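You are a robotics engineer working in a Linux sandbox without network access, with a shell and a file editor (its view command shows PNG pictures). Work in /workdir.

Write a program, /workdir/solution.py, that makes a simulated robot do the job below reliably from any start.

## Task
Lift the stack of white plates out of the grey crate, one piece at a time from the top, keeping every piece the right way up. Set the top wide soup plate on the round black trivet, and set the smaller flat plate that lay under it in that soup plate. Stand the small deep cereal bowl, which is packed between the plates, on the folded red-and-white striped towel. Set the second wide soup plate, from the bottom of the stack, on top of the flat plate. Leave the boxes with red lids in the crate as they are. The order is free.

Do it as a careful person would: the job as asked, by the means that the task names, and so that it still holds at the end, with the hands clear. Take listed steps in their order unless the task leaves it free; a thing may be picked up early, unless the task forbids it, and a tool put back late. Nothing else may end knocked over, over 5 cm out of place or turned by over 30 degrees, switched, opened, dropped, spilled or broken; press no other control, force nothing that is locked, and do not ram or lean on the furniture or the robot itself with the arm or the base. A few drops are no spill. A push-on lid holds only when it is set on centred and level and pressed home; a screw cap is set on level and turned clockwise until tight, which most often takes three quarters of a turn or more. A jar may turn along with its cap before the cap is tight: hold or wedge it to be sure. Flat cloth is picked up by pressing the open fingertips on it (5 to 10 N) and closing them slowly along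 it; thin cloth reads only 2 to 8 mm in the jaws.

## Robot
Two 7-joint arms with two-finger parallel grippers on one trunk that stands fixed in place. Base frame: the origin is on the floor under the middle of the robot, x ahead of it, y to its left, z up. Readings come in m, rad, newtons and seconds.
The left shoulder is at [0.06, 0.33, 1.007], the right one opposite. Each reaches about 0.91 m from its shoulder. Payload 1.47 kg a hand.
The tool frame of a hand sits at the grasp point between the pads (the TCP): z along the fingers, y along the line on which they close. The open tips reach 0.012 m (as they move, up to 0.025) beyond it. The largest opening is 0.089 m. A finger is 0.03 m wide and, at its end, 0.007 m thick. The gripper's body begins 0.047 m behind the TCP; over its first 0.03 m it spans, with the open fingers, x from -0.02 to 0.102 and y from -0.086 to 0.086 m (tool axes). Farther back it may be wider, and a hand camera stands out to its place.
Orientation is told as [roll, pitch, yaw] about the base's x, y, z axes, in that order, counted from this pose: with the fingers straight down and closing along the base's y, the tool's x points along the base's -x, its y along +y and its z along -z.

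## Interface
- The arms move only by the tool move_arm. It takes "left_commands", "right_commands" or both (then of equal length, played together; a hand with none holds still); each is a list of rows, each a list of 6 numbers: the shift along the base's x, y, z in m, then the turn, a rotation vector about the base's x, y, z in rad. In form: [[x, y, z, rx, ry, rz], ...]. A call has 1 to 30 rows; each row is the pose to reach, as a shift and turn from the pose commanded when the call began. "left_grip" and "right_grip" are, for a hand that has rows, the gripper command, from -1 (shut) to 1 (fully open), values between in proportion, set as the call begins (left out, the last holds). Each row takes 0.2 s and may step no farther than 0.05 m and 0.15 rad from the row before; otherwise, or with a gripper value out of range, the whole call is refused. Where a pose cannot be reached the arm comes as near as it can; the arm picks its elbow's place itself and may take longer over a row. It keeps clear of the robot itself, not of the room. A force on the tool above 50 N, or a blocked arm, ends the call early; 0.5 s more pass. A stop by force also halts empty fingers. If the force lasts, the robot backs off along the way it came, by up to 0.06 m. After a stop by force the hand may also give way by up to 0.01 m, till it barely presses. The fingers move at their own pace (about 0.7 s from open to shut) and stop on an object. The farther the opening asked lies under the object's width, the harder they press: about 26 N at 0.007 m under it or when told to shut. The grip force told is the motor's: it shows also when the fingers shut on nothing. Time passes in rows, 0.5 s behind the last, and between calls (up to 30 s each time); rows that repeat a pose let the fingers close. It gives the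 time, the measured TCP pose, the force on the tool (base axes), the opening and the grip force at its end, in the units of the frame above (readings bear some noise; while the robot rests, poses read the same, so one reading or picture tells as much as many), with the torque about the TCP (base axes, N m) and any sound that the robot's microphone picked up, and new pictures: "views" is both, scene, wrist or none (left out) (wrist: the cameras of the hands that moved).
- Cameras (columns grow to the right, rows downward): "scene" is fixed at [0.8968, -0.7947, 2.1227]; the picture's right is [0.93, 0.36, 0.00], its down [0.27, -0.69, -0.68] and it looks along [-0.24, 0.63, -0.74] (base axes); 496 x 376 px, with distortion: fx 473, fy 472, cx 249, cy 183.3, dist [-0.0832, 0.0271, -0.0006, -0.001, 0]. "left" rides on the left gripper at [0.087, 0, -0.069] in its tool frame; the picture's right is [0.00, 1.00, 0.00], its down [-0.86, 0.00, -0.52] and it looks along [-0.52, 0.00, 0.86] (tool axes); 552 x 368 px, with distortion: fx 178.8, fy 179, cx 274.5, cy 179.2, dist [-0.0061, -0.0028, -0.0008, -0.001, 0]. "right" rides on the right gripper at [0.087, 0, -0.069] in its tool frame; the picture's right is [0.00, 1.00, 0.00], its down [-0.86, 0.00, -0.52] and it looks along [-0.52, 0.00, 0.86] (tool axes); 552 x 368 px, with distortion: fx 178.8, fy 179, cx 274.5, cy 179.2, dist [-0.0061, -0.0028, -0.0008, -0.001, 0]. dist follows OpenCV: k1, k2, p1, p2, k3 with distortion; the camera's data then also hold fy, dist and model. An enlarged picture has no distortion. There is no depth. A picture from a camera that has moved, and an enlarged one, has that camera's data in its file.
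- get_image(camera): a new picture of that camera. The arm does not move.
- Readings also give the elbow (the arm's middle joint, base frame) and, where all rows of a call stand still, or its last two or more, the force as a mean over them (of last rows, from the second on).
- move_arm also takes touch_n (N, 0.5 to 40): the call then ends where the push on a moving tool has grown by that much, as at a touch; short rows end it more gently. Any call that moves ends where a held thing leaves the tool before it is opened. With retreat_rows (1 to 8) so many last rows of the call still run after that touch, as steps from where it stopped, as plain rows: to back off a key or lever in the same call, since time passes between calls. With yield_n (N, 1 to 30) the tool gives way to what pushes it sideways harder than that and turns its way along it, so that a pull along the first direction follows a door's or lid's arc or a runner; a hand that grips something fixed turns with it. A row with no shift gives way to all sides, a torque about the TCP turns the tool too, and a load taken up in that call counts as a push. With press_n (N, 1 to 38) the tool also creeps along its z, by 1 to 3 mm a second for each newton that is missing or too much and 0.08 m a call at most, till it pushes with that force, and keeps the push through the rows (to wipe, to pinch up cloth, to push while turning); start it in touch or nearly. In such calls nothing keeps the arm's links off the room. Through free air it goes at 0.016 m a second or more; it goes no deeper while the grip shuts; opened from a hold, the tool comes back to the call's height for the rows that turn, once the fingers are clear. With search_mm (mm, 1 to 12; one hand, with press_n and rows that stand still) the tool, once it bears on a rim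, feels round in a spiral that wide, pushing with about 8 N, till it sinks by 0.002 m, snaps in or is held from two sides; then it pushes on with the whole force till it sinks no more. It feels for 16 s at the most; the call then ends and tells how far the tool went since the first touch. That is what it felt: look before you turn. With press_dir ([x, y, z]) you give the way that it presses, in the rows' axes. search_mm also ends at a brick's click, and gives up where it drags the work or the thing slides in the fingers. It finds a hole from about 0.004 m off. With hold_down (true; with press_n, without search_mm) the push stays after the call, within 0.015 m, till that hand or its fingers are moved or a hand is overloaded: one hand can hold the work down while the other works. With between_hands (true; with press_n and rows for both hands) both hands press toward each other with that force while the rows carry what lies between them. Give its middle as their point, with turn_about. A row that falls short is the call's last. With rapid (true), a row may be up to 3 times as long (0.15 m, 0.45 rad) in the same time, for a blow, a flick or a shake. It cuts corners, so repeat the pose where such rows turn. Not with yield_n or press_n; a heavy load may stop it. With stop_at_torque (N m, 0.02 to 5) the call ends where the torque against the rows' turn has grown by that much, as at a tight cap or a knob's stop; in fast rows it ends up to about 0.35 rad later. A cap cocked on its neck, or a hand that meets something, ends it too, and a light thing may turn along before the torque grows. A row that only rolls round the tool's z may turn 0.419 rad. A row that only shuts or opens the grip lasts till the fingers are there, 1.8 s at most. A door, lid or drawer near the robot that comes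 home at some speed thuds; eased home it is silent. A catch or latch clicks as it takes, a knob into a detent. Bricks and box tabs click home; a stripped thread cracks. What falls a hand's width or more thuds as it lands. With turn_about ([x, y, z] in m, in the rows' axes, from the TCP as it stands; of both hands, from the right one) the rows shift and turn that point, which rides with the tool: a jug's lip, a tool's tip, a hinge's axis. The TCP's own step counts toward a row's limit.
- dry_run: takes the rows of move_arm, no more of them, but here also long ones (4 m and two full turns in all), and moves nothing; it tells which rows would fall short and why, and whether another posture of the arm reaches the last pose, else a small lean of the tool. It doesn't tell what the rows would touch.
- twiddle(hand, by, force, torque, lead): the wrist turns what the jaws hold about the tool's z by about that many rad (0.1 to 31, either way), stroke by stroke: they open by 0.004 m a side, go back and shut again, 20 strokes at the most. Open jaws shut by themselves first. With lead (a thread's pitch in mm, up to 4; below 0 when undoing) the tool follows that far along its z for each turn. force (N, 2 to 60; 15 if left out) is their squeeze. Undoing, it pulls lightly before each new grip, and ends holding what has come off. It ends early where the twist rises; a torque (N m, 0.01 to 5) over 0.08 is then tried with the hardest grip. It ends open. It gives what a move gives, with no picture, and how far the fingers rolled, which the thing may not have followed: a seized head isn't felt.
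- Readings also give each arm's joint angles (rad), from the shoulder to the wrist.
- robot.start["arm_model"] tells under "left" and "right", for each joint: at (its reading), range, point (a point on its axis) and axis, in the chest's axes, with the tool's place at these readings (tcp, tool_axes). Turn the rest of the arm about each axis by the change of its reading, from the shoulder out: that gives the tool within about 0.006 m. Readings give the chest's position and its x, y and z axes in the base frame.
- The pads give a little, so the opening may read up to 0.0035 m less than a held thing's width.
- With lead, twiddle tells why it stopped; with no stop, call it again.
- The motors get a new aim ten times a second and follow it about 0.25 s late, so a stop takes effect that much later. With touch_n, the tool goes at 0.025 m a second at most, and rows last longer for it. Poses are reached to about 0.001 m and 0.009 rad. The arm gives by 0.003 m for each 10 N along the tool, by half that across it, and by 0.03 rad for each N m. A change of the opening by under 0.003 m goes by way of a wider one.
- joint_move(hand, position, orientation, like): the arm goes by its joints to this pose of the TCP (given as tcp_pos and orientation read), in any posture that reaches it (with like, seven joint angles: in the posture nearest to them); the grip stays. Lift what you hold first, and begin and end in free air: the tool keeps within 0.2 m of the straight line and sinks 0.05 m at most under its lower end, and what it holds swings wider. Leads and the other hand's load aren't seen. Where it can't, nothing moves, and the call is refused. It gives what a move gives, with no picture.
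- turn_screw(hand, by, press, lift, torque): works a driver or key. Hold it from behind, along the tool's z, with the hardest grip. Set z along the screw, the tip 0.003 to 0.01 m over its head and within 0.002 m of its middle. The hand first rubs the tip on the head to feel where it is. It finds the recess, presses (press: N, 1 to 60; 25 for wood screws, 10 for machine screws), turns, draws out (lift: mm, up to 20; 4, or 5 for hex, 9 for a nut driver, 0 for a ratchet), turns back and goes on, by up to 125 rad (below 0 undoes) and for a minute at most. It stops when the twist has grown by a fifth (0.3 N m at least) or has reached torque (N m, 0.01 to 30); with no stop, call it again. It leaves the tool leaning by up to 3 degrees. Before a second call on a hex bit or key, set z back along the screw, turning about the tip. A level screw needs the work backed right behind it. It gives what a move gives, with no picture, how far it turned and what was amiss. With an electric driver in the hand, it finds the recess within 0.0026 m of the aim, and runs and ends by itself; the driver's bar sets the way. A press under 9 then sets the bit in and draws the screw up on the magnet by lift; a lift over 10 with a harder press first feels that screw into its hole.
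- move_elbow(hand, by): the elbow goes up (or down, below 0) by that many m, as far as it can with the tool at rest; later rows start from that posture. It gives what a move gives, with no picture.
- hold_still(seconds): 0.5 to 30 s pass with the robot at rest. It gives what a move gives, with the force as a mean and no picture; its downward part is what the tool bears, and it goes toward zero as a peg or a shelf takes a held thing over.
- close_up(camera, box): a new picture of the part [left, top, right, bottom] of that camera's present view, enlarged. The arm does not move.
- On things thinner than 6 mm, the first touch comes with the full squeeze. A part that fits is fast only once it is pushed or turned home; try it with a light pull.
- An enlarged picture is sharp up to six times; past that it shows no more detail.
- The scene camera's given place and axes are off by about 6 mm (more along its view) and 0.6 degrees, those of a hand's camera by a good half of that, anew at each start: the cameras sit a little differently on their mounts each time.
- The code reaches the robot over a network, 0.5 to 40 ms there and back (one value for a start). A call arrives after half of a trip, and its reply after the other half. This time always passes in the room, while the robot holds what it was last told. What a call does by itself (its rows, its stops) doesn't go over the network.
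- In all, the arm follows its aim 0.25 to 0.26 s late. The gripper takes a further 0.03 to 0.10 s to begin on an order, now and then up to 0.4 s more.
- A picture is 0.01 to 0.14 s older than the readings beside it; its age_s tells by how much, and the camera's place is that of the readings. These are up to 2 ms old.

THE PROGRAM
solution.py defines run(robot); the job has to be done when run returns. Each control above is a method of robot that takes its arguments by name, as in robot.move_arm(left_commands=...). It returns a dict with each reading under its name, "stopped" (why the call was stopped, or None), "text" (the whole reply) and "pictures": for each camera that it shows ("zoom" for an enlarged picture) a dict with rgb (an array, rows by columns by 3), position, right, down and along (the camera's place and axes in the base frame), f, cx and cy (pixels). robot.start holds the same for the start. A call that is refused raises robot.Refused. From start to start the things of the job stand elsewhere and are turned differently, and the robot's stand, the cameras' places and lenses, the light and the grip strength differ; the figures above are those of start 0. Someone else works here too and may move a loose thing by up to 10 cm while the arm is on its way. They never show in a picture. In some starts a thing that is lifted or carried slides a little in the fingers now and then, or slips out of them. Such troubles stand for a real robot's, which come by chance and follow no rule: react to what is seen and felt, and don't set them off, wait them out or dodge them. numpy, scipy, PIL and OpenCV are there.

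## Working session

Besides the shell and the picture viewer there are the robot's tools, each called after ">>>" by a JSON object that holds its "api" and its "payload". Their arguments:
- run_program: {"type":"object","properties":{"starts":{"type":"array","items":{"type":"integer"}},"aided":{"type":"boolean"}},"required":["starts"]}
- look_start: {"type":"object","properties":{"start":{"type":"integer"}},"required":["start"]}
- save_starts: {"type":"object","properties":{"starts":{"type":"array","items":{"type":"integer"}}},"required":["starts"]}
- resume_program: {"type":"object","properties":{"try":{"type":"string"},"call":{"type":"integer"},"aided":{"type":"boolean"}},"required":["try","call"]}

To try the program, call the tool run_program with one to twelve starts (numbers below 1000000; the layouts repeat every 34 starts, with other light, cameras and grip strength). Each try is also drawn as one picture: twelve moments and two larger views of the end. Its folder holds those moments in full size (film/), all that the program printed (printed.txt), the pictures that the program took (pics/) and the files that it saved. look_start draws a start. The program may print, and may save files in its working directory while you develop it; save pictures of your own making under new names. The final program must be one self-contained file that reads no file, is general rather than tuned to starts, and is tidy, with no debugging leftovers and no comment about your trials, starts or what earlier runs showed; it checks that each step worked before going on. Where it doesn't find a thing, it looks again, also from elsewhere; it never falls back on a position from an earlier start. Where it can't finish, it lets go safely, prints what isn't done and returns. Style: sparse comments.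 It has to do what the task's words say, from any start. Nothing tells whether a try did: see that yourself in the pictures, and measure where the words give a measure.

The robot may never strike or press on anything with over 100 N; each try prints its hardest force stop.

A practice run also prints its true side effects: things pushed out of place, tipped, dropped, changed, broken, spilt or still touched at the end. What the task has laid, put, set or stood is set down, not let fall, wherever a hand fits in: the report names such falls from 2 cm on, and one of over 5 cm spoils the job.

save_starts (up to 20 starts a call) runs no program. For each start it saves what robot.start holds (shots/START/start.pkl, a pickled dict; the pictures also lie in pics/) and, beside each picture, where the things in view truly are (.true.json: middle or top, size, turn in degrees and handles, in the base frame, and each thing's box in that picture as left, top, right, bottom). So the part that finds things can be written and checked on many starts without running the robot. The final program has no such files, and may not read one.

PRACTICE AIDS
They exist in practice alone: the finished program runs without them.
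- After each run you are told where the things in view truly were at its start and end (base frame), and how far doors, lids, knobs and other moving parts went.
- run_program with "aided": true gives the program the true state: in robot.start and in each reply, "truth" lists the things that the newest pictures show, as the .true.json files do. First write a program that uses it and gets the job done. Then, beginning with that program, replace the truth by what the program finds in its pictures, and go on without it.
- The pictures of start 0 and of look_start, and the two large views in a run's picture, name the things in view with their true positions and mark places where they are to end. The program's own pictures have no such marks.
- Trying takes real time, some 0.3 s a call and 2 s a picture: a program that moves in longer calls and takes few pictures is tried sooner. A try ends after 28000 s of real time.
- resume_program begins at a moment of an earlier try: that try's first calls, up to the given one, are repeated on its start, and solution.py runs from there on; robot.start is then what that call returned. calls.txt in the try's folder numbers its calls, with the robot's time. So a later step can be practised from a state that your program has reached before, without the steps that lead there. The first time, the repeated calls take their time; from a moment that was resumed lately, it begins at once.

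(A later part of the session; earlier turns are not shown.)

>>> {"api": "run_program", "payload": {"starts": [523,524,525,526,527,528,529,530,531,532,533], "aided": false}}

```text
start 523: the program ran to its end; ended at 294 s after 214 calls; force stops 0; side effects: none; picture: runs/057_start523/film.png
truly, at the start (base frame, m): striped soup bowl middle [0.709, -0.075, 1.188], turned 0.0 degrees; trivet middle [0.823, 0.282, 0.919], turned -88.0 degrees; side plate middle [0.7, -0.08, 1.168], turned 0.0 degrees; cereal bowl middle [0.7, -0.08, 1.129], turned 0.0 degrees; folded tea towel middle [0.582, 0.299, 0.918], turned -176.0 degrees; striped soup bowl middle [0.7, -0.08, 1.113], turned 0.0 degrees
truly, at the end (base frame, m): striped soup bowl middle [0.824, 0.281, 0.952], turned -20.0 degrees; trivet middle [0.823, 0.282, 0.919], turned -88.0 degrees; side plate middle [0.824, 0.282, 0.949], turned 19.0 degrees; cereal bowl middle [0.582, 0.297, 0.961], turned 12.0 degrees; folded tea towel middle [0.582, 0.299, 0.918], turned -176.0 degrees; striped soup bowl middle [0.827, 0.28, 0.969], turned 42.0 degrees
truly, parts that move: top sink unit drawer slides from 0 (shut) to 475 (open) mm: 0 at the start, 0 to 0 on the way, 0 at the end; second sink unit drawer slides from 0 (shut) to 475 (open) mm: 0 at the start, 0 to 0 on the way, 0 at the end; tap spout turns from 0 (shut) to 60 (open) degrees: 0 at the start, 0 to 0 on the way, 0 at the end

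start 524: the program ran to its end; ended at 285 s after 214 calls; force stops 0; side effects: none; picture: runs/057_start524/film.png
truly, at the start (base frame, m): striped soup bowl middle [0.809, -0.075, 1.188], turned 0.0 degrees; trivet middle [0.898, 0.23, 0.919], turned 164.0 degrees; side plate middle [0.8, -0.08, 1.168], turned 0.0 degrees; cereal bowl middle [0.8, -0.08, 1.129], turned 0.0 degrees; folded tea towel middle [0.65, 0.268, 0.918], turned -62.0 degrees; striped soup bowl middle [0.8, -0.08, 1.113], turned 0.0 degrees
truly, at the end (base frame, m): striped soup bowl middle [0.905, 0.226, 0.952], turned -25.0 degrees; trivet middle [0.898, 0.23, 0.919], turned 164.0 degrees; side plate middle [0.903, 0.226, 0.949], turned 16.0 degrees; cereal bowl middle [0.648, 0.266, 0.961], turned 11.0 degrees; folded tea towel middle [0.65, 0.268, 0.918], turned -62.0 degrees; striped soup bowl middle [0.906, 0.225, 0.969], turned 30.0 degrees
truly, parts that move: top sink unit drawer slides from 0 (shut) to 475 (open) mm: 0 at the start, 0 to 0 on the way, 0 at the end; second sink unit drawer slides from 0 (shut) to 475 (open) mm: 0 at the start, 0 to 0 on the way, 0 at the end

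start 525: the program ran to its end; ended at 291 s after 214 calls; force stops 0; side effects: none; picture: runs/057_start525/film.png
truly, at the start (base frame, m): striped soup bowl middle [0.759, -0.075, 1.188], turned 0.0 degrees; trivet middle [0.824, 0.249, 0.919], turned -96.0 degrees; side plate middle [0.75, -0.08, 1.168], turned 0.0 degrees; cereal bowl middle [0.75, -0.08, 1.129], turned 0.0 degrees; folded tea towel middle [0.596, 0.254, 0.918], turned -110.0 degrees; striped soup bowl middle [0.75, -0.08, 1.113], turned 0.0 degrees
truly, at the end (base frame, m): striped soup bowl middle [0.832, 0.244, 0.952], turned -24.0 degrees; trivet middle [0.824, 0.249, 0.919], turned -96.0 degrees; side plate middle [0.825, 0.248, 0.949], turned 16.0 degrees; cereal bowl middle [0.6, 0.256, 0.961], turned 21.0 degrees; folded tea towel middle [0.596, 0.254, 0.918], turned -110.0 degrees; striped soup bowl middle [0.836, 0.245, 0.969], turned 43.0 degrees
truly, parts that move: top sink unit drawer slides from 0 (shut) to 475 (open) mm: 0 at the start, 0 to 0 on the way, 0 at the end; second sink unit drawer slides from 0 (shut) to 475 (open) mm: 0 at the start, 0 to 0 on the way, 0 at the end

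start 526: the program ran to its end; ended at 291 s after 217 calls; force stops 0; side effects: none; picture: runs/057_start526/film.png
truly, at the start (base frame, m): striped soup bowl middle [0.759, -0.175, 1.188], turned 0.0 degrees; trivet middle [0.858, 0.19, 0.919], turned 18.0 degrees; side plate middle [0.75, -0.18, 1.168], turned 0.0 degrees; cereal bowl middle [0.75, -0.18, 1.129], turned 0.0 degrees; folded tea towel middle [0.632, 0.184, 0.918], turned 2.0 degrees; striped soup bowl middle [0.75, -0.18, 1.113], turned 0.0 degrees
truly, at the end (base frame, m): striped soup bowl middle [0.86, 0.182, 0.952], turned -24.0 degrees; trivet middle [0.858, 0.19, 0.919], turned 18.0 degrees; side plate middle [0.858, 0.184, 0.949], turned 17.0 degrees; cereal bowl middle [0.639, 0.185, 0.961], turned 31.0 degrees; folded tea towel middle [0.633, 0.184, 0.918], turned 2.0 degrees; striped soup bowl middle [0.86, 0.185, 0.969], turned 37.0 degrees
truly, parts that move: top sink unit drawer slides from 0 (shut) to 475 (open) mm: 0 at the start, 0 to 0 on the way, 0 at the end; second sink unit drawer slides from 0 (shut) to 475 (open) mm: 0 at the start, 0 to 0 on the way, 0 at the end

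start 527: the program ran to its end; ended at 323 s after 236 calls; force stops 0; side effects: none; picture: runs/057_start527/film.png
truly, at the start (base frame, m): striped soup bowl middle [0.759, -0.075, 1.188], turned 0.0 degrees; trivet middle [0.86, 0.202, 0.919], turned 83.0 degrees; side plate middle [0.75, -0.08, 1.168], turned 0.0 degrees; cereal bowl middle [0.75, -0.08, 1.129], turned 0.0 degrees; folded tea towel middle [0.615, 0.22, 0.918], turned -173.0 degrees; striped soup bowl middle [0.75, -0.08, 1.113], turned 0.0 degrees
truly, at the end (base frame, m): striped soup bowl middle [0.865, 0.204, 0.952], turned -25.0 degrees; trivet middle [0.86, 0.202, 0.919], turned 83.0 degrees; side plate middle [0.864, 0.205, 0.949], turned 13.0 degrees; cereal bowl middle [0.615, 0.222, 0.961], turned 8.0 degrees; folded tea towel middle [0.615, 0.22, 0.918], turned -173.0 degrees; striped soup bowl middle [0.864, 0.207, 0.969], turned 41.0 degrees
truly, parts that move: top sink unit drawer slides from 0 (shut) to 475 (open) mm: 0 at the start, 0 to 0 on the way, 0 at the end; second sink unit drawer slides from 0 (shut) to 475 (open) mm: 0 at the start, 0 to 0 on the way, 0 at the end
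Trying the flat plate again: it slid in the fingers.

start 528: the program ran to its end; ended at 291 s after 214 calls; force stops 0; side effects: none; picture: runs/057_start528/film.png
truly, at the start (base frame, m): striped soup bowl middle [0.759, -0.125, 1.188], turned 0.0 degrees; trivet middle [0.863, 0.149, 0.919], turned -73.0 degrees; side plate middle [0.75, -0.13, 1.168], turned 0.0 degrees; cereal bowl middle [0.75, -0.13, 1.129], turned 0.0 degrees; folded tea towel middle [0.614, 0.231, 0.918], turned 15.0 degrees; striped soup bowl middle [0.75, -0.13, 1.113], turned 0.0 degrees
truly, at the end (base frame, m): striped soup bowl middle [0.865, 0.156, 0.952], turned -27.0 degrees; trivet middle [0.863, 0.149, 0.919], turned -73.0 degrees; side plate middle [0.863, 0.159, 0.949], turned 11.0 degrees; cereal bowl middle [0.613, 0.231, 0.961], turned 33.0 degrees; folded tea towel middle [0.614, 0.231, 0.918], turned 15.0 degrees; striped soup bowl middle [0.861, 0.158, 0.969], turned 31.0 degrees
truly, parts that move: top sink unit drawer slides from 0 (shut) to 475 (open) mm: 0 at the start, 0 to 0 on the way, 0 at the end; second sink unit drawer slides from 0 (shut) to 475 (open) mm: 0 at the start, 0 to 0 on the way, 0 at the end

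start 529: the program ran to its end; ended at 342 s after 249 calls; force stops 0; side effects: none; picture: runs/057_start529/film.png
truly, at the start (base frame, m): striped soup bowl middle [0.759, -0.075, 1.188], turned 0.0 degrees; trivet middle [0.831, 0.223, 0.919], turned -160.0 degrees; side plate middle [0.75, -0.08, 1.168], turned 0.0 degrees; cereal bowl middle [0.75, -0.08, 1.129], turned 0.0 degrees; folded tea towel middle [0.606, 0.185, 0.918], turned 93.0 degrees; striped soup bowl middle [0.75, -0.08, 1.113], turned 0.0 degrees
truly, at the end (base frame, m): striped soup bowl middle [0.832, 0.221, 0.952], turned -25.0 degrees; trivet middle [0.831, 0.223, 0.919], turned -160.0 degrees; side plate middle [0.826, 0.225, 0.949], turned 14.0 degrees; cereal bowl middle [0.608, 0.186, 0.961], turned 6.0 degrees; folded tea towel middle [0.606, 0.185, 0.918], turned 93.0 degrees; striped soup bowl middle [0.833, 0.225, 0.969], turned 41.0 degrees
truly, parts that move: top sink unit drawer slides from 0 (shut) to 475 (open) mm: 0 at the start, 0 to 0 on the way, 0 at the end; second sink unit drawer slides from 0 (shut) to 475 (open) mm: 0 at the start, 0 to 0 on the way, 0 at the end
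Trying the cereal bowl again: it slid in the fingers.

start 530: the program ran to its end; ended at 291 s after 214 calls; force stops 0; side effects: none; picture: runs/057_start530/film.png
truly, at the start (base frame, m): striped soup bowl middle [0.759, -0.175, 1.188], turned 0.0 degrees; trivet middle [0.874, 0.133, 0.919], turned -87.0 degrees; side plate middle [0.75, -0.18, 1.168], turned 0.0 degrees; cereal bowl middle [0.75, -0.18, 1.129], turned 0.0 degrees; folded tea towel middle [0.6, 0.121, 0.918], turned -67.0 degrees; striped soup bowl middle [0.75, -0.18, 1.113], turned 0.0 degrees
truly, at the end (base frame, m): striped soup bowl middle [0.875, 0.131, 0.952], turned -27.0 degrees; trivet middle [0.874, 0.133, 0.919], turned -87.0 degrees; side plate middle [0.876, 0.132, 0.949], turned 13.0 degrees; cereal bowl middle [0.6, 0.121, 0.961], turned 30.0 degrees; folded tea towel middle [0.6, 0.121, 0.918], turned -67.0 degrees; striped soup bowl middle [0.876, 0.132, 0.969], turned 33.0 degrees
truly, parts that move: top sink unit drawer slides from 0 (shut) to 475 (open) mm: 0 at the start, 0 to 0 on the way, 0 at the end; second sink unit drawer slides from 0 (shut) to 475 (open) mm: 0 at the start, 0 to 0 on the way, 0 at the end

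start 531: the program ran to its end; ended at 346 s after 248 calls; force stops 0; side effects: none; picture: runs/057_start531/film.png
truly, at the start (base frame, m): striped soup bowl middle [0.809, -0.125, 1.188], turned 0.0 degrees; trivet middle [0.893, 0.218, 0.919], turned -9.0 degrees; side plate middle [0.8, -0.13, 1.168], turned 0.0 degrees; cereal bowl middle [0.8, -0.13, 1.129], turned 0.0 degrees; folded tea towel middle [0.66, 0.246, 0.918], turned 100.0 degrees; striped soup bowl middle [0.8, -0.13, 1.113], turned 0.0 degrees
truly, at the end (base frame, m): striped soup bowl middle [0.899, 0.213, 0.952], turned -22.0 degrees; trivet middle [0.893, 0.218, 0.919], turned -9.0 degrees; side plate middle [0.891, 0.222, 0.95], turned 15.0 degrees; cereal bowl middle [0.657, 0.247, 0.961], turned 22.0 degrees; folded tea towel middle [0.66, 0.246, 0.918], turned 100.0 degrees; striped soup bowl middle [0.903, 0.215, 0.969], turned 21.0 degrees
truly, parts that move: top sink unit drawer slides from 0 (shut) to 475 (open) mm: 0 at the start, 0 to 0 on the way, 0 at the end; second sink unit drawer slides from 0 (shut) to 475 (open) mm: 0 at the start, 0 to 0 on the way, 0 at the end
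Trying the cereal bowl again: it slid in the fingers.

start 532: the program ran to its end; ended at 304 s after 229 calls; force stops 0; side effects: none; picture: runs/057_start532/film.png
truly, at the start (base frame, m): striped soup bowl middle [0.759, -0.125, 1.188], turned 0.0 degrees; trivet middle [0.809, 0.228, 0.919], turned 91.0 degrees; side plate middle [0.75, -0.13, 1.168], turned 0.0 degrees; cereal bowl middle [0.75, -0.13, 1.129], turned 0.0 degrees; folded tea towel middle [0.597, 0.224, 0.918], turned -101.0 degrees; striped soup bowl middle [0.75, -0.13, 1.113], turned 0.0 degrees
truly, at the end (base frame, m): striped soup bowl middle [0.813, 0.229, 0.952], turned -22.0 degrees; trivet middle [0.809, 0.228, 0.919], turned 91.0 degrees; side plate middle [0.811, 0.231, 0.949], turned 15.0 degrees; cereal bowl middle [0.594, 0.223, 0.961], turned 35.0 degrees; folded tea towel middle [0.597, 0.224, 0.918], turned -101.0 degrees; striped soup bowl middle [0.816, 0.227, 0.969], turned 41.0 degrees
truly, parts that move: top sink unit drawer slides from 0 (shut) to 475 (open) mm: 0 at the start, 0 to 0 on the way, 0 at the end; second sink unit drawer slides from 0 (shut) to 475 (open) mm: 0 at the start, 0 to 0 on the way, 0 at the end

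start 533: the program ran to its end; ended at 290 s after 215 calls; force stops 0; side effects: none; picture: runs/057_start533/film.png
truly, at the start (base frame, m): striped soup bowl middle [0.709, -0.075, 1.188], turned 0.0 degrees; trivet middle [0.833, 0.227, 0.919], turned 87.0 degrees; side plate middle [0.7, -0.08, 1.168], turned 0.0 degrees; cereal bowl middle [0.7, -0.08, 1.129], turned 0.0 degrees; folded tea towel middle [0.608, 0.283, 0.918], turned -31.0 degrees; striped soup bowl middle [0.7, -0.08, 1.113], turned 0.0 degrees
truly, at the end (base frame, m): striped soup bowl middle [0.84, 0.223, 0.952], turned -23.0 degrees; trivet middle [0.833, 0.227, 0.919], turned 87.0 degrees; side plate middle [0.835, 0.23, 0.949], turned 14.0 degrees; cereal bowl middle [0.609, 0.279, 0.961], turned -5.0 degrees; folded tea towel middle [0.608, 0.283, 0.918], turned -31.0 degrees; striped soup bowl middle [0.841, 0.226, 0.969], turned 31.0 degrees
truly, parts that move: top sink unit drawer slides from 0 (shut) to 475 (open) mm: 0 at the start, 0 to 0 on the way, 0 at the end; second sink unit drawer slides from 0 (shut) to 475 (open) mm: 0 at the start, 0 to 0 on the way, 0 at the end; tap spout turns from 0 (shut) to 60 (open) degrees: 0 at the start, 0 to 0 on the way, 0 at the end
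```

View /workdir/runs/057_start531/film.png

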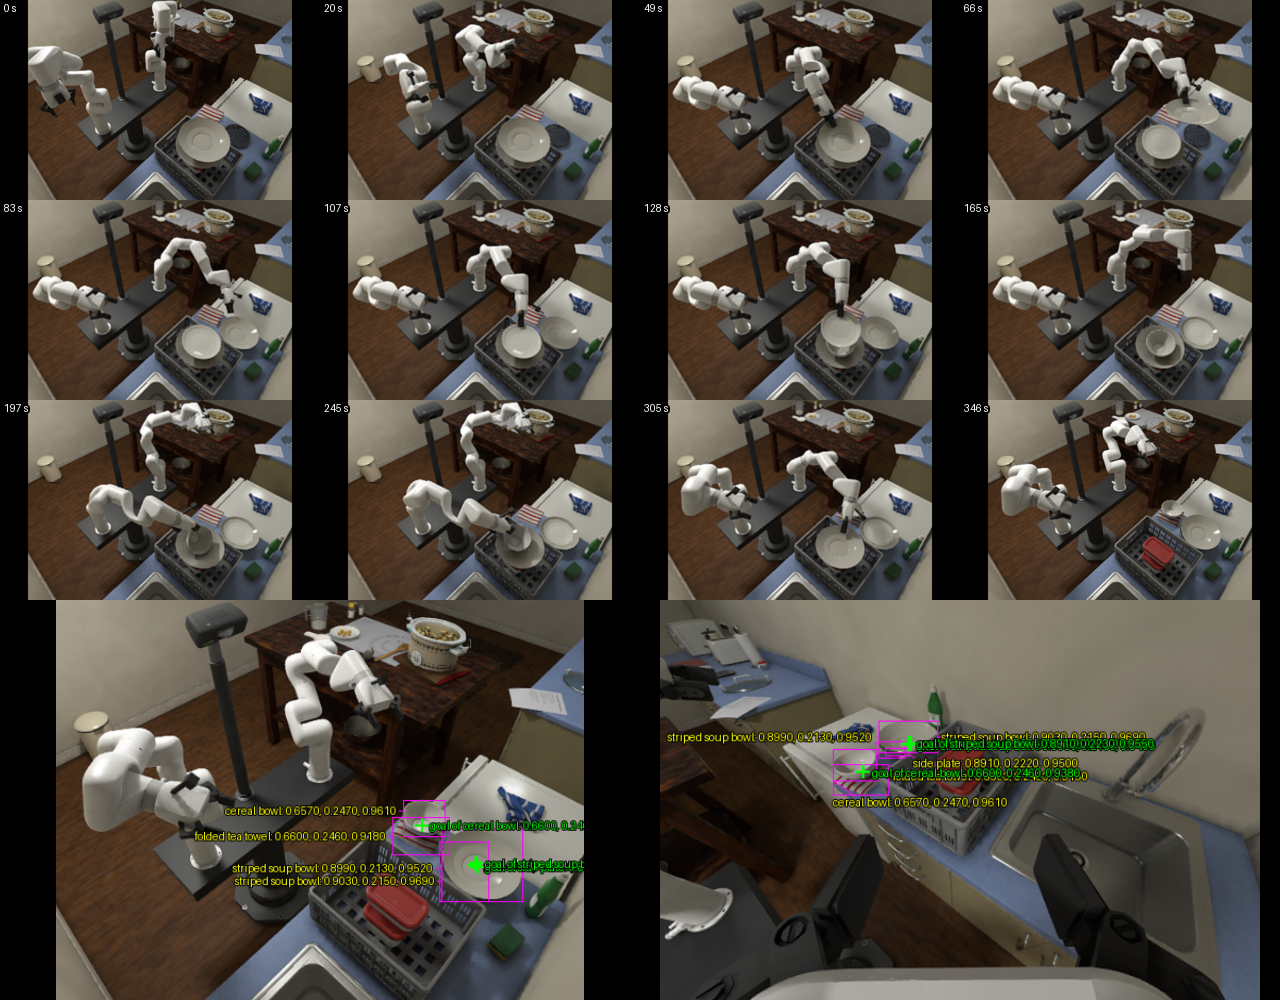

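View /workdir/runs/057_start532/film.png

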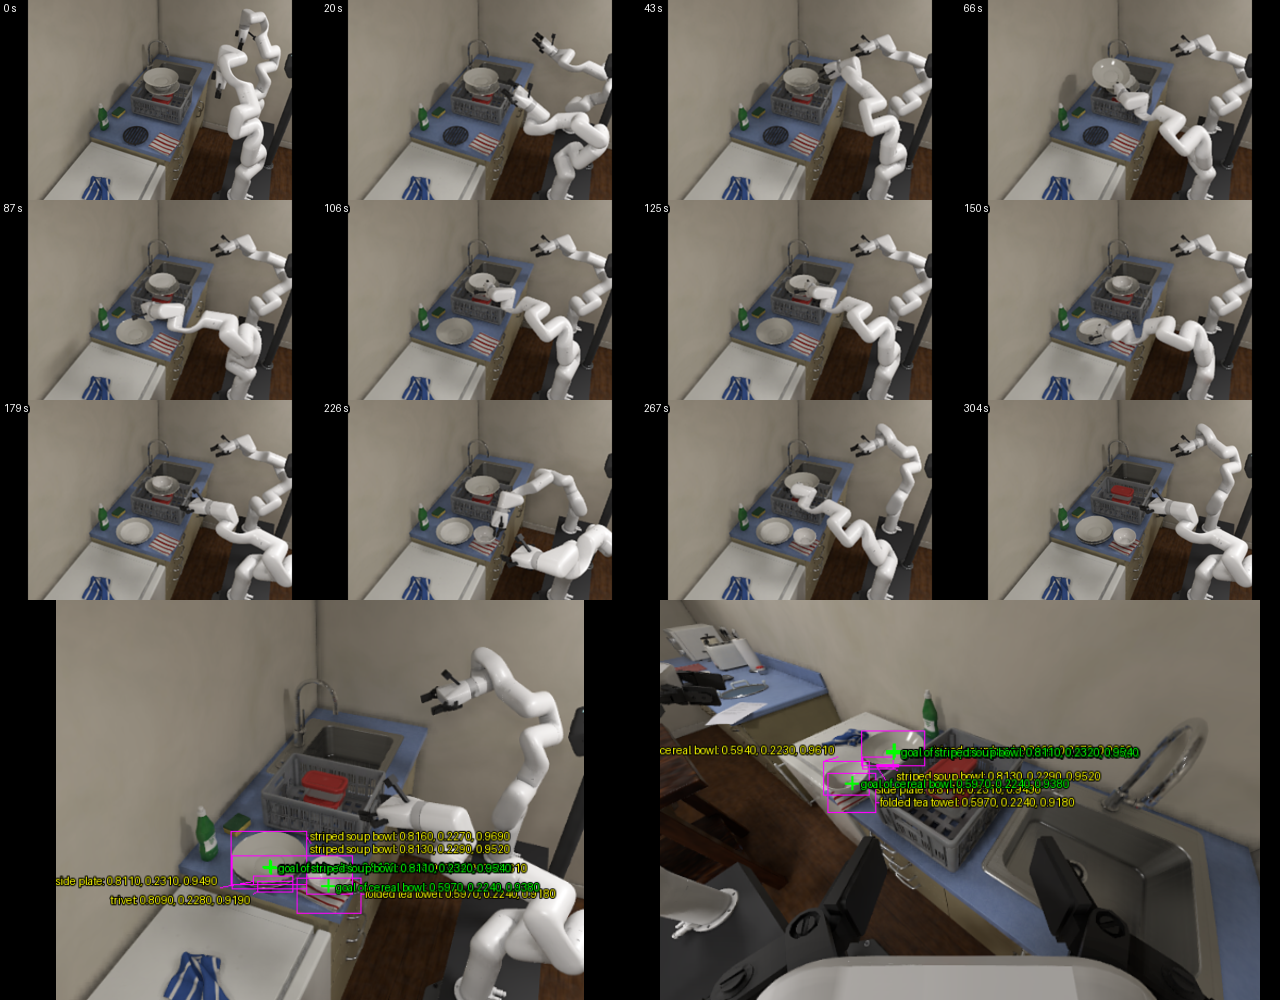

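```bash
cd /workdir && for d in runs/057_start5*; do echo "== $d"; cat $d/printed.txt | head -20; ls $d; done 2>&1 | head -120; python3 summ.py 057 2>&1 | tail -30
```

```text
== runs/057_start523
calls.txt
film
film.png
pics
printed.txt
solution.py
== runs/057_start524
calls.txt
film
film.png
pics
printed.txt
solution.py
== runs/057_start525
calls.txt
film
film.png
pics
printed.txt
solution.py
== runs/057_start526
calls.txt
film
film.png
pics
printed.txt
solution.py
== runs/057_start527
Trying the flat plate again: it slid in the fingers.
calls.txt
film
film.png
pics
printed.txt
solution.py
== runs/057_start528
calls.txt
film
film.png
pics
printed.txt
solution.py
== runs/057_start529
Trying the cereal bowl again: it slid in the fingers.
calls.txt
film
film.png
pics
printed.txt
solution.py
== runs/057_start530
calls.txt
film
film.png
pics
printed.txt
solution.py
== runs/057_start531
Trying the cereal bowl again: it slid in the fingers.
calls.txt
film
film.png
pics
printed.txt
solution.py
== runs/057_start532
calls.txt
film
film.png
pics
printed.txt
solution.py
== runs/057_start533
calls.txt
film
film.png
pics
printed.txt
solution.py
runs/057_start523 no log
runs/057_start524 no log
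runs/057_start525 no log
runs/057_start526 no log
runs/057_start527 no log
runs/057_start528 no log
runs/057_start529 no log
runs/057_start530 no log
runs/057_start531 no log
runs/057_start532 no log
runs/057_start533 no log
```

```bash
cd /workdir && sed -n 1,540p solution.py
```

```text
"""Unpack the crate: plates onto the trivet with the left hand, the bowl onto the towel with the right."""
from contextlib import suppress
from dataclasses import dataclass, field
from itertools import product

import cv2
import numpy as np
from scipy.spatial.transform import Rotation

rad = np.radians
UP = np.array([0.0, 0.0, 1.0])
LEVEL = np.array([1.0, 1.0, 0.0])
FINGERS_DOWN = np.diag([-1.0, 1.0, -1.0])

COUNTER = 0.91
MAT_TOP = COUNTER + 0.018
CRATE_SIZE = (0.40, 0.30)
CRATE_TOP = COUNTER + 0.17
TRIVET_RADIUS = 0.09
WORK_AREA = np.array([0.8, 0.05, COUNTER])

OPEN = 0.0888
TIP = 0.0247
REACH = 0.625


class Retry(Exception):
    """A step went wrong, but can be begun again."""


class GiveUp(Exception):
    """The job cannot be finished."""


# ---------------------------------------------------------------- geometry

def unit(v):
    return v / np.maximum(np.linalg.norm(v, axis=-1, keepdims=True), 1e-12)


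def turn(vector):
    return Rotation.from_rotvec(vector).as_matrix()


def heading(angle):
    return np.array([np.cos(angle), np.sin(angle), 0.0])


def apart(a, b):
    return np.linalg.norm((a - b) * LEVEL)


@dataclass
class Pose:
    at: np.ndarray
    axes: np.ndarray = field(default_factory=lambda: np.eye(3))

    def __matmul__(self, other):
        return Pose(self.place(other.at), self.axes @ other.axes)

    def __add__(self, shift):
        return Pose(self.at + shift, self.axes)

    def inverse(self):
        return Pose(-self.at @ self.axes, self.axes.T)

    def place(self, points):
        return self.at + np.asarray(points) @ self.axes.T

    def way_to(self, other):
        return np.r_[other.at - self.at, Rotation.from_matrix(other.axes @ self.axes.T).as_rotvec()]

    def distance(self, other):
        way = self.way_to(other)
        return max(np.linalg.norm(way[:3]), np.linalg.norm(way[3:]) / 8)

    @property
    def z(self):
        return self.axes[:, 2]

    @property
    def tilt(self):
        return np.arccos(min(self.z[2], 1.0))


def wall_axes(azimuth, slope):
    """Down along a wall that falls toward the middle, and its normal on the inner side."""
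    out = heading(azimuth)
    return -np.cos(slope) * out - np.sin(slope) * UP, -np.sin(slope) * out + np.cos(slope) * UP


def tool_axes(y, z):
    return np.column_stack([np.cross(y, z), y, z])


def lookout(camera, bearing, down):
    """Hand pose that puts its camera there, looking that way (degrees)."""
    z, _ = wall_axes(rad(bearing + 180), rad(down - 31))
    axes = tool_axes(heading(rad(bearing - 90)), z)
    return Pose(np.array(camera) - axes @ (0.087, 0, -0.069), axes)


@dataclass
class Block:
    """An obstacle on the counter: a box with rounded upright edges, its pose at the top."""
    pose: Pose
    radius: float
    half: tuple = (0.0, 0.0)

    def clearance(self, centres, radii):
        local = self.pose.inverse().place(centres)
        side = np.abs(local[:, :2]) - self.half
        side = np.linalg.norm(np.maximum(side, 0), axis=1) + np.minimum(side.max(1), 0) - self.radius
        outside = np.hypot(np.maximum(side, 0), np.maximum(local[:, 2], 0))
        return (outside + np.minimum(np.maximum(side, local[:, 2]), 0) - radii).min()


# ---------------------------------------------------------------- vision

def sample(image, uv):
    rows = uv.reshape(-1, uv.shape[-2], 2).astype(np.float32)
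    found = cv2.remap(image, rows, None, cv2.INTER_LINEAR, borderMode=cv2.BORDER_REPLICATE)
    return found.reshape(uv.shape[:-1] + image.shape[2:])


class View:
    """A picture with its camera."""

    def __init__(self, picture):
        axes = np.column_stack([picture['right'], picture['down'], picture['along']])
        self.pose = Pose(np.array(picture['position'], float), axes)
        self.focal = np.array([picture['f'], picture.get('fy', picture['f'])], float)
        self.centre = np.array([picture['cx'], picture['cy']], float)
        self.dist = picture.get('dist', (0, 0, 0, 0, 0))
        self.rgb = cv2.GaussianBlur(picture['rgb'].astype(np.float32), (0, 0), 0.8)
        grey = self.rgb.mean(2)
        self.light = np.log(grey + 0.3 * grey.mean())
        self.slope = np.dstack([cv2.Scharr(self.light, -1, 1, 0), cv2.Scharr(self.light, -1, 0, 1)]) / 32
        self.free = np.pad(np.ones(np.subtract(grey.shape, 6), np.uint8), 3)

    def project(self, points):
        local = (points - self.pose.at) @ self.pose.axes
        x, y = np.moveaxis(np.clip(local[..., :2] / np.maximum(local[..., 2:], 1e-3), -2, 2), -1, 0)
        k1, k2, p1, p2, k3 = self.dist
        r2 = x * x + y * y
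        k = 1 + r2 * (k1 + r2 * (k2 + r2 * k3))
        return self.centre + self.focal * np.stack([x * k + 2 * p1 * x * y + p2 * (r2 + 2 * x * x),
                                                    y * k + p1 * (r2 + 2 * y * y) + 2 * p2 * x * y], -1)

    def hide(self, points):
        """Leave out what lies behind the convex hull of these points."""
        hull = cv2.convexHull(np.round(self.project(points)).astype(np.int32))
        cv2.fillConvexPoly(self.free, hull, 0)
        cv2.polylines(self.free, [hull], True, 0, 4)

    def trace(self, outline, pose):
        """Pixels of an outline, the directions to its darker side, and pixels per metre."""
        points = pose.place(outline.points)
        uv = self.project(points)
        along = unit(self.project(pose.place(outline.points + 1e-4 * outline.tangents)) - uv)
        side = np.sign((self.pose.at - pose.at) @ pose.z) if outline.flat else 1
        out = side * along[:, ::-1] * (-1, 1)
        scale = self.focal[0] / np.maximum((points - self.pose.at) @ self.pose.z, 0.02)
        return uv + out * scale[:, None] * outline.bead, out, np.median(scale)

    def edges(self, uv, out, reach):
        """For each pixel: how far along out the picture darkens, and how far to trust that (0 to 1)."""
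        steps = np.arange(-reach, reach + 0.1, 0.5)
        line = uv[:, None] + steps[:, None] * out[:, None]
        slope = sample(self.slope, line)
        fall = -(slope * out[:, None]).sum(-1)
        fall[(fall < 0.9 * np.linalg.norm(slope, axis=-1)) | (sample(self.free, line) == 0)] = 0
        inner = fall[:, 1:-1]
        peak = (inner >= fall[:, :-2]) & (inner > fall[:, 2:])
        best = 1 + np.argmax(peak * np.sqrt(inner) * (1 - 0.6 * (steps[1:-1] / reach) ** 2), 1)
        rows = np.arange(len(uv))
        a, b, c = (fall[rows, best + k] for k in (-1, 0, 1))
        offset = steps[best] + 0.25 * np.clip((a - c) / np.minimum(a - 2 * b + c, -1e-9), -1, 1)
        return offset, peak[rows, best - 1] * b * b / (b * b + 0.012 ** 2) / (1 + (2.5 * offset / reach) ** 2)

    def share(self, outline, pose, reach=3):
        """How much of the outline's unhidden part shows as an edge."""
        uv, out, _ = self.trace(outline, pose)
        return self.edges(uv, out, reach)[1].sum() / max(sample(self.free, uv).sum(), 0.45 * len(uv))


@dataclass
class Outline:
    """Edge points, brighter on the left of their tangents; bead is the radius of a rounded edge."""
    points: np.ndarray
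    tangents: np.ndarray
    bead: float = 0.0
    flat: bool = True


def ring(radius, sign=1, bead=0.0):
    out = np.array([heading(a) for a in np.arange(120) * np.pi / 60])
    return Outline((radius - bead) * out, sign * np.cross(UP, out), bead)


def straight_edges(ends, flat=True):
    points = [np.linspace(a, b, 20)[2:-2] for a, b in ends]
    return Outline(np.vstack(points), np.vstack([unit(np.gradient(p, axis=0)) for p in points]), flat=flat)


def crate_outline():
    ends = []
    for inset, order in ((0.0, 1), (0.01, -1)):
        corners = np.array([[1, 1, 0], [-1, 1, 0], [-1, -1, 0], [1, -1, 0]])[::order]
        corners = corners * np.r_[np.divide(CRATE_SIZE, 2) - inset, 0]
        ends += zip(corners, np.roll(corners, -1, 0))
    return straight_edges(ends)


def finger_outline():
    """Silhouette edges of the open fingers, in the tool frame."""
    one = np.array([[(-12.5, 0.3, 12), (12.5, 0.3, 12)], [(-15.2, 0.3, -23), (-15.2, 0.3, 10)],
                    [(15.3, 7.2, 10.5), (15.3, 7.2, -4.5)], [(15.3, 3.2, 10.9), (15.3, 6.5, 10.9)]])
    one = one / 1000 + (0, OPEN / 2, 0)
    return straight_edges([*one, *(one * (1, -1, 1))[:, ::-1]], flat=False)


def plane(centre, span, z, step):
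    ticks = np.arange(-round(span / step), round(span / step) + 1) * step
    x, y = np.meshgrid(centre[0] + ticks, centre[1] + ticks)
    return np.dstack([x, y, np.full_like(x, z)])


def search(views, outline, centre, span, heights, yaw=0.0, count=3, step=0.003):
    """The level poses within span of centre where the outline matches best, as (score, pose)."""
    axes = turn(yaw * UP)
    points, inward = outline.points @ axes.T, np.cross(UP, outline.tangents @ axes.T)
    half = int(abs(points).max() / step) + 2
    kernel = np.zeros((2 * half + 1, 2 * half + 1, 2), np.float32)
    np.add.at(kernel, tuple(np.round(points[:, 1::-1] / step).astype(int).T + half), inward[:, :2] / len(points))
    places, scores = [], []
    for z in heights:
        grid = plane(centre, span + half * step, z, step)
        total = 0
        for view in views:
            uv = view.project(grid)
            top = sample(view.light, uv)
            slope = np.dstack([cv2.Sobel(top, -1, 1, 0), cv2.Sobel(top, -1, 0, 1)]) / 8
            slope *= (sample(view.free, uv) / (np.linalg.norm(slope, axis=2) + 0.015))[..., None]
            match = sum(cv2.filter2D(slope[..., k], -1, kernel[..., k]) for k in (0, 1))
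            total = total + (match + cv2.dilate(match, np.ones((3, 3)))) / (2 * len(views))
        places.append(grid[half:-half, half:-half])
        scores.append(total[half:-half, half:-half])
    places, scores = np.reshape(places, (-1, 3)), np.ravel(scores)
    found = []
    for _ in range(count):
        best = scores.argmax()
        found.append((scores[best], Pose(places[best], axes)))
        scores[np.linalg.norm(places - places[best], axis=1) < 0.03] = -1
    return found


LOOSE = (0.02, 0.02, 0.02, 0.08, 0.08, 0.001)
LYING = (0.02, 0.02, 0.001, 0.001, 0.001, 0.05)


def fit(views, outline, pose, spread=LOOSE, first=0.008):
    """Snap an outline onto the edges near it; spread tells how freely it may shift and turn."""
    def moved(x):
        return Pose(pose.at + x[:3], turn(x[3:]) @ pose.axes)

    x = np.zeros(6)
    for reach in np.geomspace(first, 0.001, 7):
        normal = np.diag(np.power(spread, -2.0))
        pull = -normal @ x
        for view in views:
            uv, out, scale = view.trace(outline, moved(x))
            offset, trust = view.edges(uv, out, np.ceil(max(3, reach * scale)))
            moves = np.array([((view.trace(outline, moved(x + 1e-5 * k))[0] - uv) * out).sum(1) / 1e-5
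                              for k in np.eye(6)])
            normal += (moves * trust) @ moves.T
            pull += (moves * trust) @ offset
        x += np.linalg.solve(normal, pull)
    return moved(x)


def share(views, outline, pose, reach=3):
    return np.mean([view.share(outline, pose, reach) for view in views])


def best_fit(views, outline, seeds, least, plausible=None, **options):
    """The plausible fit that the views bear out best, or None if under least."""
    fits = list(filter(plausible, (fit(views, outline, seed, **options) for seed in seeds)))
    shares = [share(views, outline, pose) for pose in fits]
    return fits[np.argmax(shares)] if fits and max(shares) >= least else None


def refit(views, outline, pose, least):
    """The best fit near pose, begun from all round it so as not to catch on a stronger edge close by."""
    shifts = 0.006 * np.array(list(product(range(-2, 3), repeat=3)))
    seeds = [Pose(pose.at + shift, axes) for shift in shifts for axes in (pose.axes, np.eye(3))]
    seeds.sort(key=lambda seed: -share(views, outline, seed, reach=5))
    return best_fit(views, outline, seeds[:6], least, first=0.005)


def find_rim(views, outline, centre, span, heights, taken=None):
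    """The best rim near centre, at about these heights, and not at the place that is taken; or None."""
    def plausible(pose):
        if taken and apart(pose.at, taken.at) < 0.17 and pose.at[2] < CRATE_TOP:
            return False
        return (min(heights) - 0.012 < pose.at[2] < max(heights) + 0.012 and pose.tilt < 0.5
                and max(view.share(outline, pose) for view in views) > 0.6)

    places = [pose.at for _, pose in search(views, outline, centre, span, heights, count=5)]
    for tilt in (0.0, 0.2):
        leans = [turn(tilt * heading(a)) for a in np.arange(6 if tilt else 1) * np.pi / 3]
        seeds = [Pose(at, lean) for at in places for lean in leans]
        rim = best_fit(views, outline, seeds, 0.55, plausible, first=0.02 if tilt else 0.008)
        if rim:
            return rim
    return None


def find_round(view, outline, centre, span, height):
    """A round thing that lies level with its edge at this height, or None."""
    seeds = [pose for _, pose in search([view], outline, centre, span, [height])]
    seeds += [seeds[0] + 0.01 * heading(a) for a in np.arange(6) * np.pi / 3]
    return best_fit([view], outline, seeds, 0.55, spread=LYING, first=0.005)


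def counter_end(view, centre):
    """How far to the left of centre the counter ends, if that is near."""
    ys = np.arange(0.04, 0.13, 0.002)
    strips = centre * LEVEL + [[(x, y, COUNTER) for y in ys] for x in (-0.13, -0.11, -0.09, 0.11, 0.13)]
    edge = np.median(abs(np.gradient(sample(view.light, view.project(strips)), axis=1)), 0) > 0.03
    return ys[edge.argmax()] if edge.any() else np.inf


def find_crate(views, centre):
    outline = crate_outline()
    found = [search(views, outline, centre, 0.1, [CRATE_TOP], yaw, 1)[0] for yaw in rad(np.arange(-90, 90, 3))]
    return best_fit(views, outline, [max(found, key=lambda f: f[0])[1]], 0.3, spread=LYING)


def find_towel(view, centre, span, least=0.45):
    """The middle of the patch of thin red stripes on white, or None."""
    step = 0.003
    grid = plane(centre, span + 0.1, MAT_TOP, step)
    uv = view.project(grid)
    red, green, blue = np.moveaxis(sample(view.rgb, uv) + 5, -1, 0)
    free = sample(view.free, uv)
    stripes = cv2.morphologyEx(np.log(red / green), cv2.MORPH_TOPHAT, np.ones((9, 9))) > 0.17
    stripes &= (red > 1.2 * blue) & (cv2.dilate(green, np.ones((9, 9))) > 1.3 * green)
    patch = cv2.morphologyEx(stripes * free, cv2.MORPH_CLOSE, np.ones((15, 15)))
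    disc = cv2.getStructuringElement(cv2.MORPH_ELLIPSE, (55, 55)).astype(np.float32)
    score = cv2.filter2D(free * (1.5 * patch - 0.5), -1, disc / disc.sum())
    if score.max() < least:
        return None
    return Pose(grid[score > score.max() - 0.01].mean(0))


def find_bottle(view):
    """The green bottle as an obstacle, from where its foot meets the counter; None if there is none."""
    red, green, blue = np.moveaxis(view.rgb, -1, 0)
    mask = (green > 1.3 * np.maximum(red, blue) + 4) * view.free
    grid = plane(WORK_AREA, 0.7, COUNTER + 0.013, 0.003)
    count, labels, stats, _ = cv2.connectedComponentsWithStats(sample(mask, view.project(grid)))
    areas = stats[1:, cv2.CC_STAT_AREA]
    if count < 2 or areas.max() < 300:
        return None
    away = unit((grid[labels == 1 + areas.argmax()].mean(0) - view.pose.at) * LEVEL)
    points = grid[np.isin(labels, 1 + np.flatnonzero(areas > 60))] - view.pose.at * LEVEL
    depth = (points @ away)[abs(points @ np.cross(UP, away)) < 0.02].min()
    return Block(Pose(view.pose.at * LEVEL + (depth + 0.028) * away + (COUNTER + 0.225) * UP), 0.032)


# ---------------------------------------------------------------- the crockery

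@dataclass
class Ware:
    radius: float
    height: float    # of the rim over the foot
    foot: float      # radius
    slope: float     # of the wall under the rim
    lip: float       # from the rim to the middle of that wall, along its normal
    thickness: float
    opening: float   # of the jaws on the way in
    under: float     # room left under the wall on the way in
    bite: float      # how far the fingertips should go past the rim
    least_bite: float
    rise: float      # that takes it clear of the stack

    def __post_init__(self):
        self.outline = ring(self.radius, bead=0.0015)

    def grip(self, azimuth, skew, bite):
        """Hand pose that pinches the wall, in the frame of the rim."""
        down, normal = wall_axes(azimuth, self.slope)
        z = np.cos(skew) * down - np.sin(skew) * np.cross(UP, heading(azimuth))
        axes = tool_axes(normal, z)
        if skew and axes[2, 0] < 0:
            axes = tool_axes(-normal, z)
        edge = (self.radius - 0.0015) * heading(azimuth) + self.lip * normal
        return Pose(edge + (bite - 0.014) * down - (TIP - 0.014) * z, axes)

    def body(self, rim):
        return rim.place(np.vstack([self.outline.points * 1.03, ring(self.foot).points - self.height * UP]))


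SOUP = Ware(0.128, 0.046, 0.052, rad(35.5), 0.0017, 0.004, 0.022, 0.0035, 0.041, 0.032, 0.050)
FLAT = Ware(0.100, 0.019, 0.060, rad(23.0), -0.001, 0.004, 0.022, 0.006, 0.040, 0.026, 0.042)
BOWL = Ware(0.075, 0.066, 0.035, rad(76.0), 0.0007, 0.013, 0.034, 0.0105, 0.032, 0.022, 0.078)


@dataclass
class Piece:
    name: str
    ware: Ware
    rim: Pose = None
    support: Pose = None    # trivet, towel, or the rim of the soup plate on the trivet
    placed: bool = False    # brought down to its place by the hand
    done: bool = False      # and seen to sit right

    def block(self):
        return Block(Pose(self.rim.at), self.ware.radius)


# ---------------------------------------------------------------- the arms

# Spheres round the hand in the tool frame: x, y, z, radius.
HAND = np.array([[0, .018, -.03, .02], [0, -.018, -.03, .02], [0, .047, -.055, .022], [0, -.047, -.055, .022],
                 [0, .02, -.095, .042], [0, -.02, -.095, .042], [0, 0, -.14, .045], [0, 0, -.19, .05],
                 [0, 0, -.25, .06], [.087, 0, -.078, .03]])


class Arm:
    def __init__(self, robot, side, lookouts, folded, ready, stretched):
        """folded and stretched are the arm's postures at its lookouts and at its ready pose."""
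        self.robot, self.side = robot, side
        self.lookouts, self.folded, self.ready, self.stretched = lookouts, folded, ready, stretched
        start = robot.start
        self.shoulder = start['chest position'] + np.dot(start['arm_model'][side]['point'][0], start['chest axes'])
        self.camera_fix = Pose(np.zeros(3))
        self.holding = self.at_work = False
        self.read(start)

    def read(self, reply):
        axes = Rotation.from_euler('xyz', reply[f'{self.side}_orientation']).as_matrix() @ FINGERS_DOWN
        self.pose = Pose(np.array(reply[f'{self.side}_tcp_pos'], float), axes)
        self.width = reply[f'{self.side}_gripper_width']
        self.joints = np.array(reply[f'{self.side}_joint angles'])

    def send(self, rows, width=None, touch=None):
        options = {f'{self.side}_commands': np.asarray(rows, float).tolist()}
        if width is not None:
            options[f'{self.side}_grip'] = float(np.clip(2 * width / OPEN - 1, -1, 1))
        if touch:
            options['touch_n'] = touch
        reply = self.robot.move_arm(**options)
        self.read(reply)
        if self.holding and self.width < 0.0015:
            self.holding = False
            raise Retry('it slipped out of the fingers')
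        return reply

    def move(self, goal, step=0.04, swing=0.12, width=None, touch=None, slack=0.005):
        """Go straight to goal, or to within slack of it. With touch, tells whether something was felt."""
        while True:
            way, before = self.pose.way_to(goal), self.pose.distance(goal)
            count = int(max(np.linalg.norm(way[:3]) / step, np.linalg.norm(way[3:]) / swing)) + 1
            reply = self.send(np.outer(np.arange(1, count + 1)[:30] / count, way), width, touch)
            if reply['stopped']:
                if touch:
                    return True
                raise Retry(f'the {self.side} arm was stopped: {reply["stopped"]}')
            left = self.pose.distance(goal)
            if left < slack:
                return False
            if left > before - 0.002:
                raise Retry(f'the {self.side} arm falls short')

    def swing(self, goal, posture):
        """Go by the joints, so as to end in a known posture; where that is refused, aim a little higher."""
        angles = Rotation.from_matrix(goal.axes @ FINGERS_DOWN).as_euler('xyz')
        for extra in (0.0, 0.004, 0.008, 0.03, 0.06):
            with suppress(self.robot.Refused):
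                self.read(self.robot.joint_move(hand=self.side, position=(goal.at + extra * UP).tolist(),
                                                orientation=angles.tolist(), like=posture))
                return
        self.move(goal, slack=0.08)

    def grip(self, width, rows=1):
        self.send(np.zeros((rows, 6)), width)

    def look(self, box=None):
        if box is None:
            view = View(self.robot.get_image(camera=self.side)['pictures'][self.side])
        else:
            view = View(self.robot.close_up(camera=self.side, box=box)['pictures']['zoom'])
        view.pose = self.pose @ self.camera_fix @ self.pose.inverse() @ view.pose
        return view

    def see(self, box=None):
        """A picture with the hand itself left out."""
        view, w = self.look(box), self.width / 2
        tip = TIP - 0.0125 * (self.width / OPEN) ** 3
        pad = [(x, y, z) for x in (-.015, .015) for y, z in ((w, tip), (w + .007, tip), (w, -.03), (w + .016, -.025))]
        link = [(x, y, z) for x in (-.015, .015) for y, z in ((w, -.02), (w + .02, -.02), (.008, -.06), (.07, -.055))]
        palm = [(.031, y, z) for y, z in ((.04, -.047), (-.04, -.047), (.06, -.07), (-.06, -.07))]
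        for part in (pad, link, np.multiply(pad, (1, -1, 1)), np.multiply(link, (1, -1, 1)), palm):
            view.hide(self.pose.place(part))
        return view

    def see_close(self, centre, span):
        """An enlarged picture of the counter round centre."""
        view = self.look()
        uv = view.project(centre + ring(span).points)
        low = np.clip(uv.min(0), 0, np.subtract(view.free.shape[::-1], 100))
        high = np.clip(uv.max(0), low + 100, view.free.shape[::-1])
        return self.see(np.r_[low, high].astype(int).tolist())

    def unroll(self):
        model = self.robot.start['arm_model'][self.side]
        axis = np.dot(model['axis'][6], self.robot.start['chest axes'])
        self.move(Pose(self.pose.at, turn(-model['at'][6] * axis) @ self.pose.axes), swing=0.14, width=OPEN)

    def calibrate(self):
        """Find how the camera truly sits, from the open fingers seen against the wall."""
        outline = finger_outline()
        for bearing, down in ((0, -4), (15, -12), (-15, 4)):
            self.move(lookout(self.lookouts[0].at + (-0.1, 0, 0.15), bearing, down))
            views = [self.look([166, 170, 386, 316])]
            seeds = [self.pose + self.pose.axes @ (x, 0, z) for x in (-.005, 0, .005) for z in (-.006, 0, .006)]
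            seen = best_fit(views, outline, seeds, 0.75, spread=[0.004] * 3 + [0.005] * 3, first=0.006)
            if seen:
                self.camera_fix = seen.inverse() @ self.pose
                return
        print(f'The {self.side} camera could not be checked against the fingers.')

    def rise(self, height):
        if self.pose.at[2] < height:
            self.move(self.within_reach(self.pose + (height - self.pose.at[2]) * UP), slack=0.04)

    def advance(self):
        self.at_work = True
```

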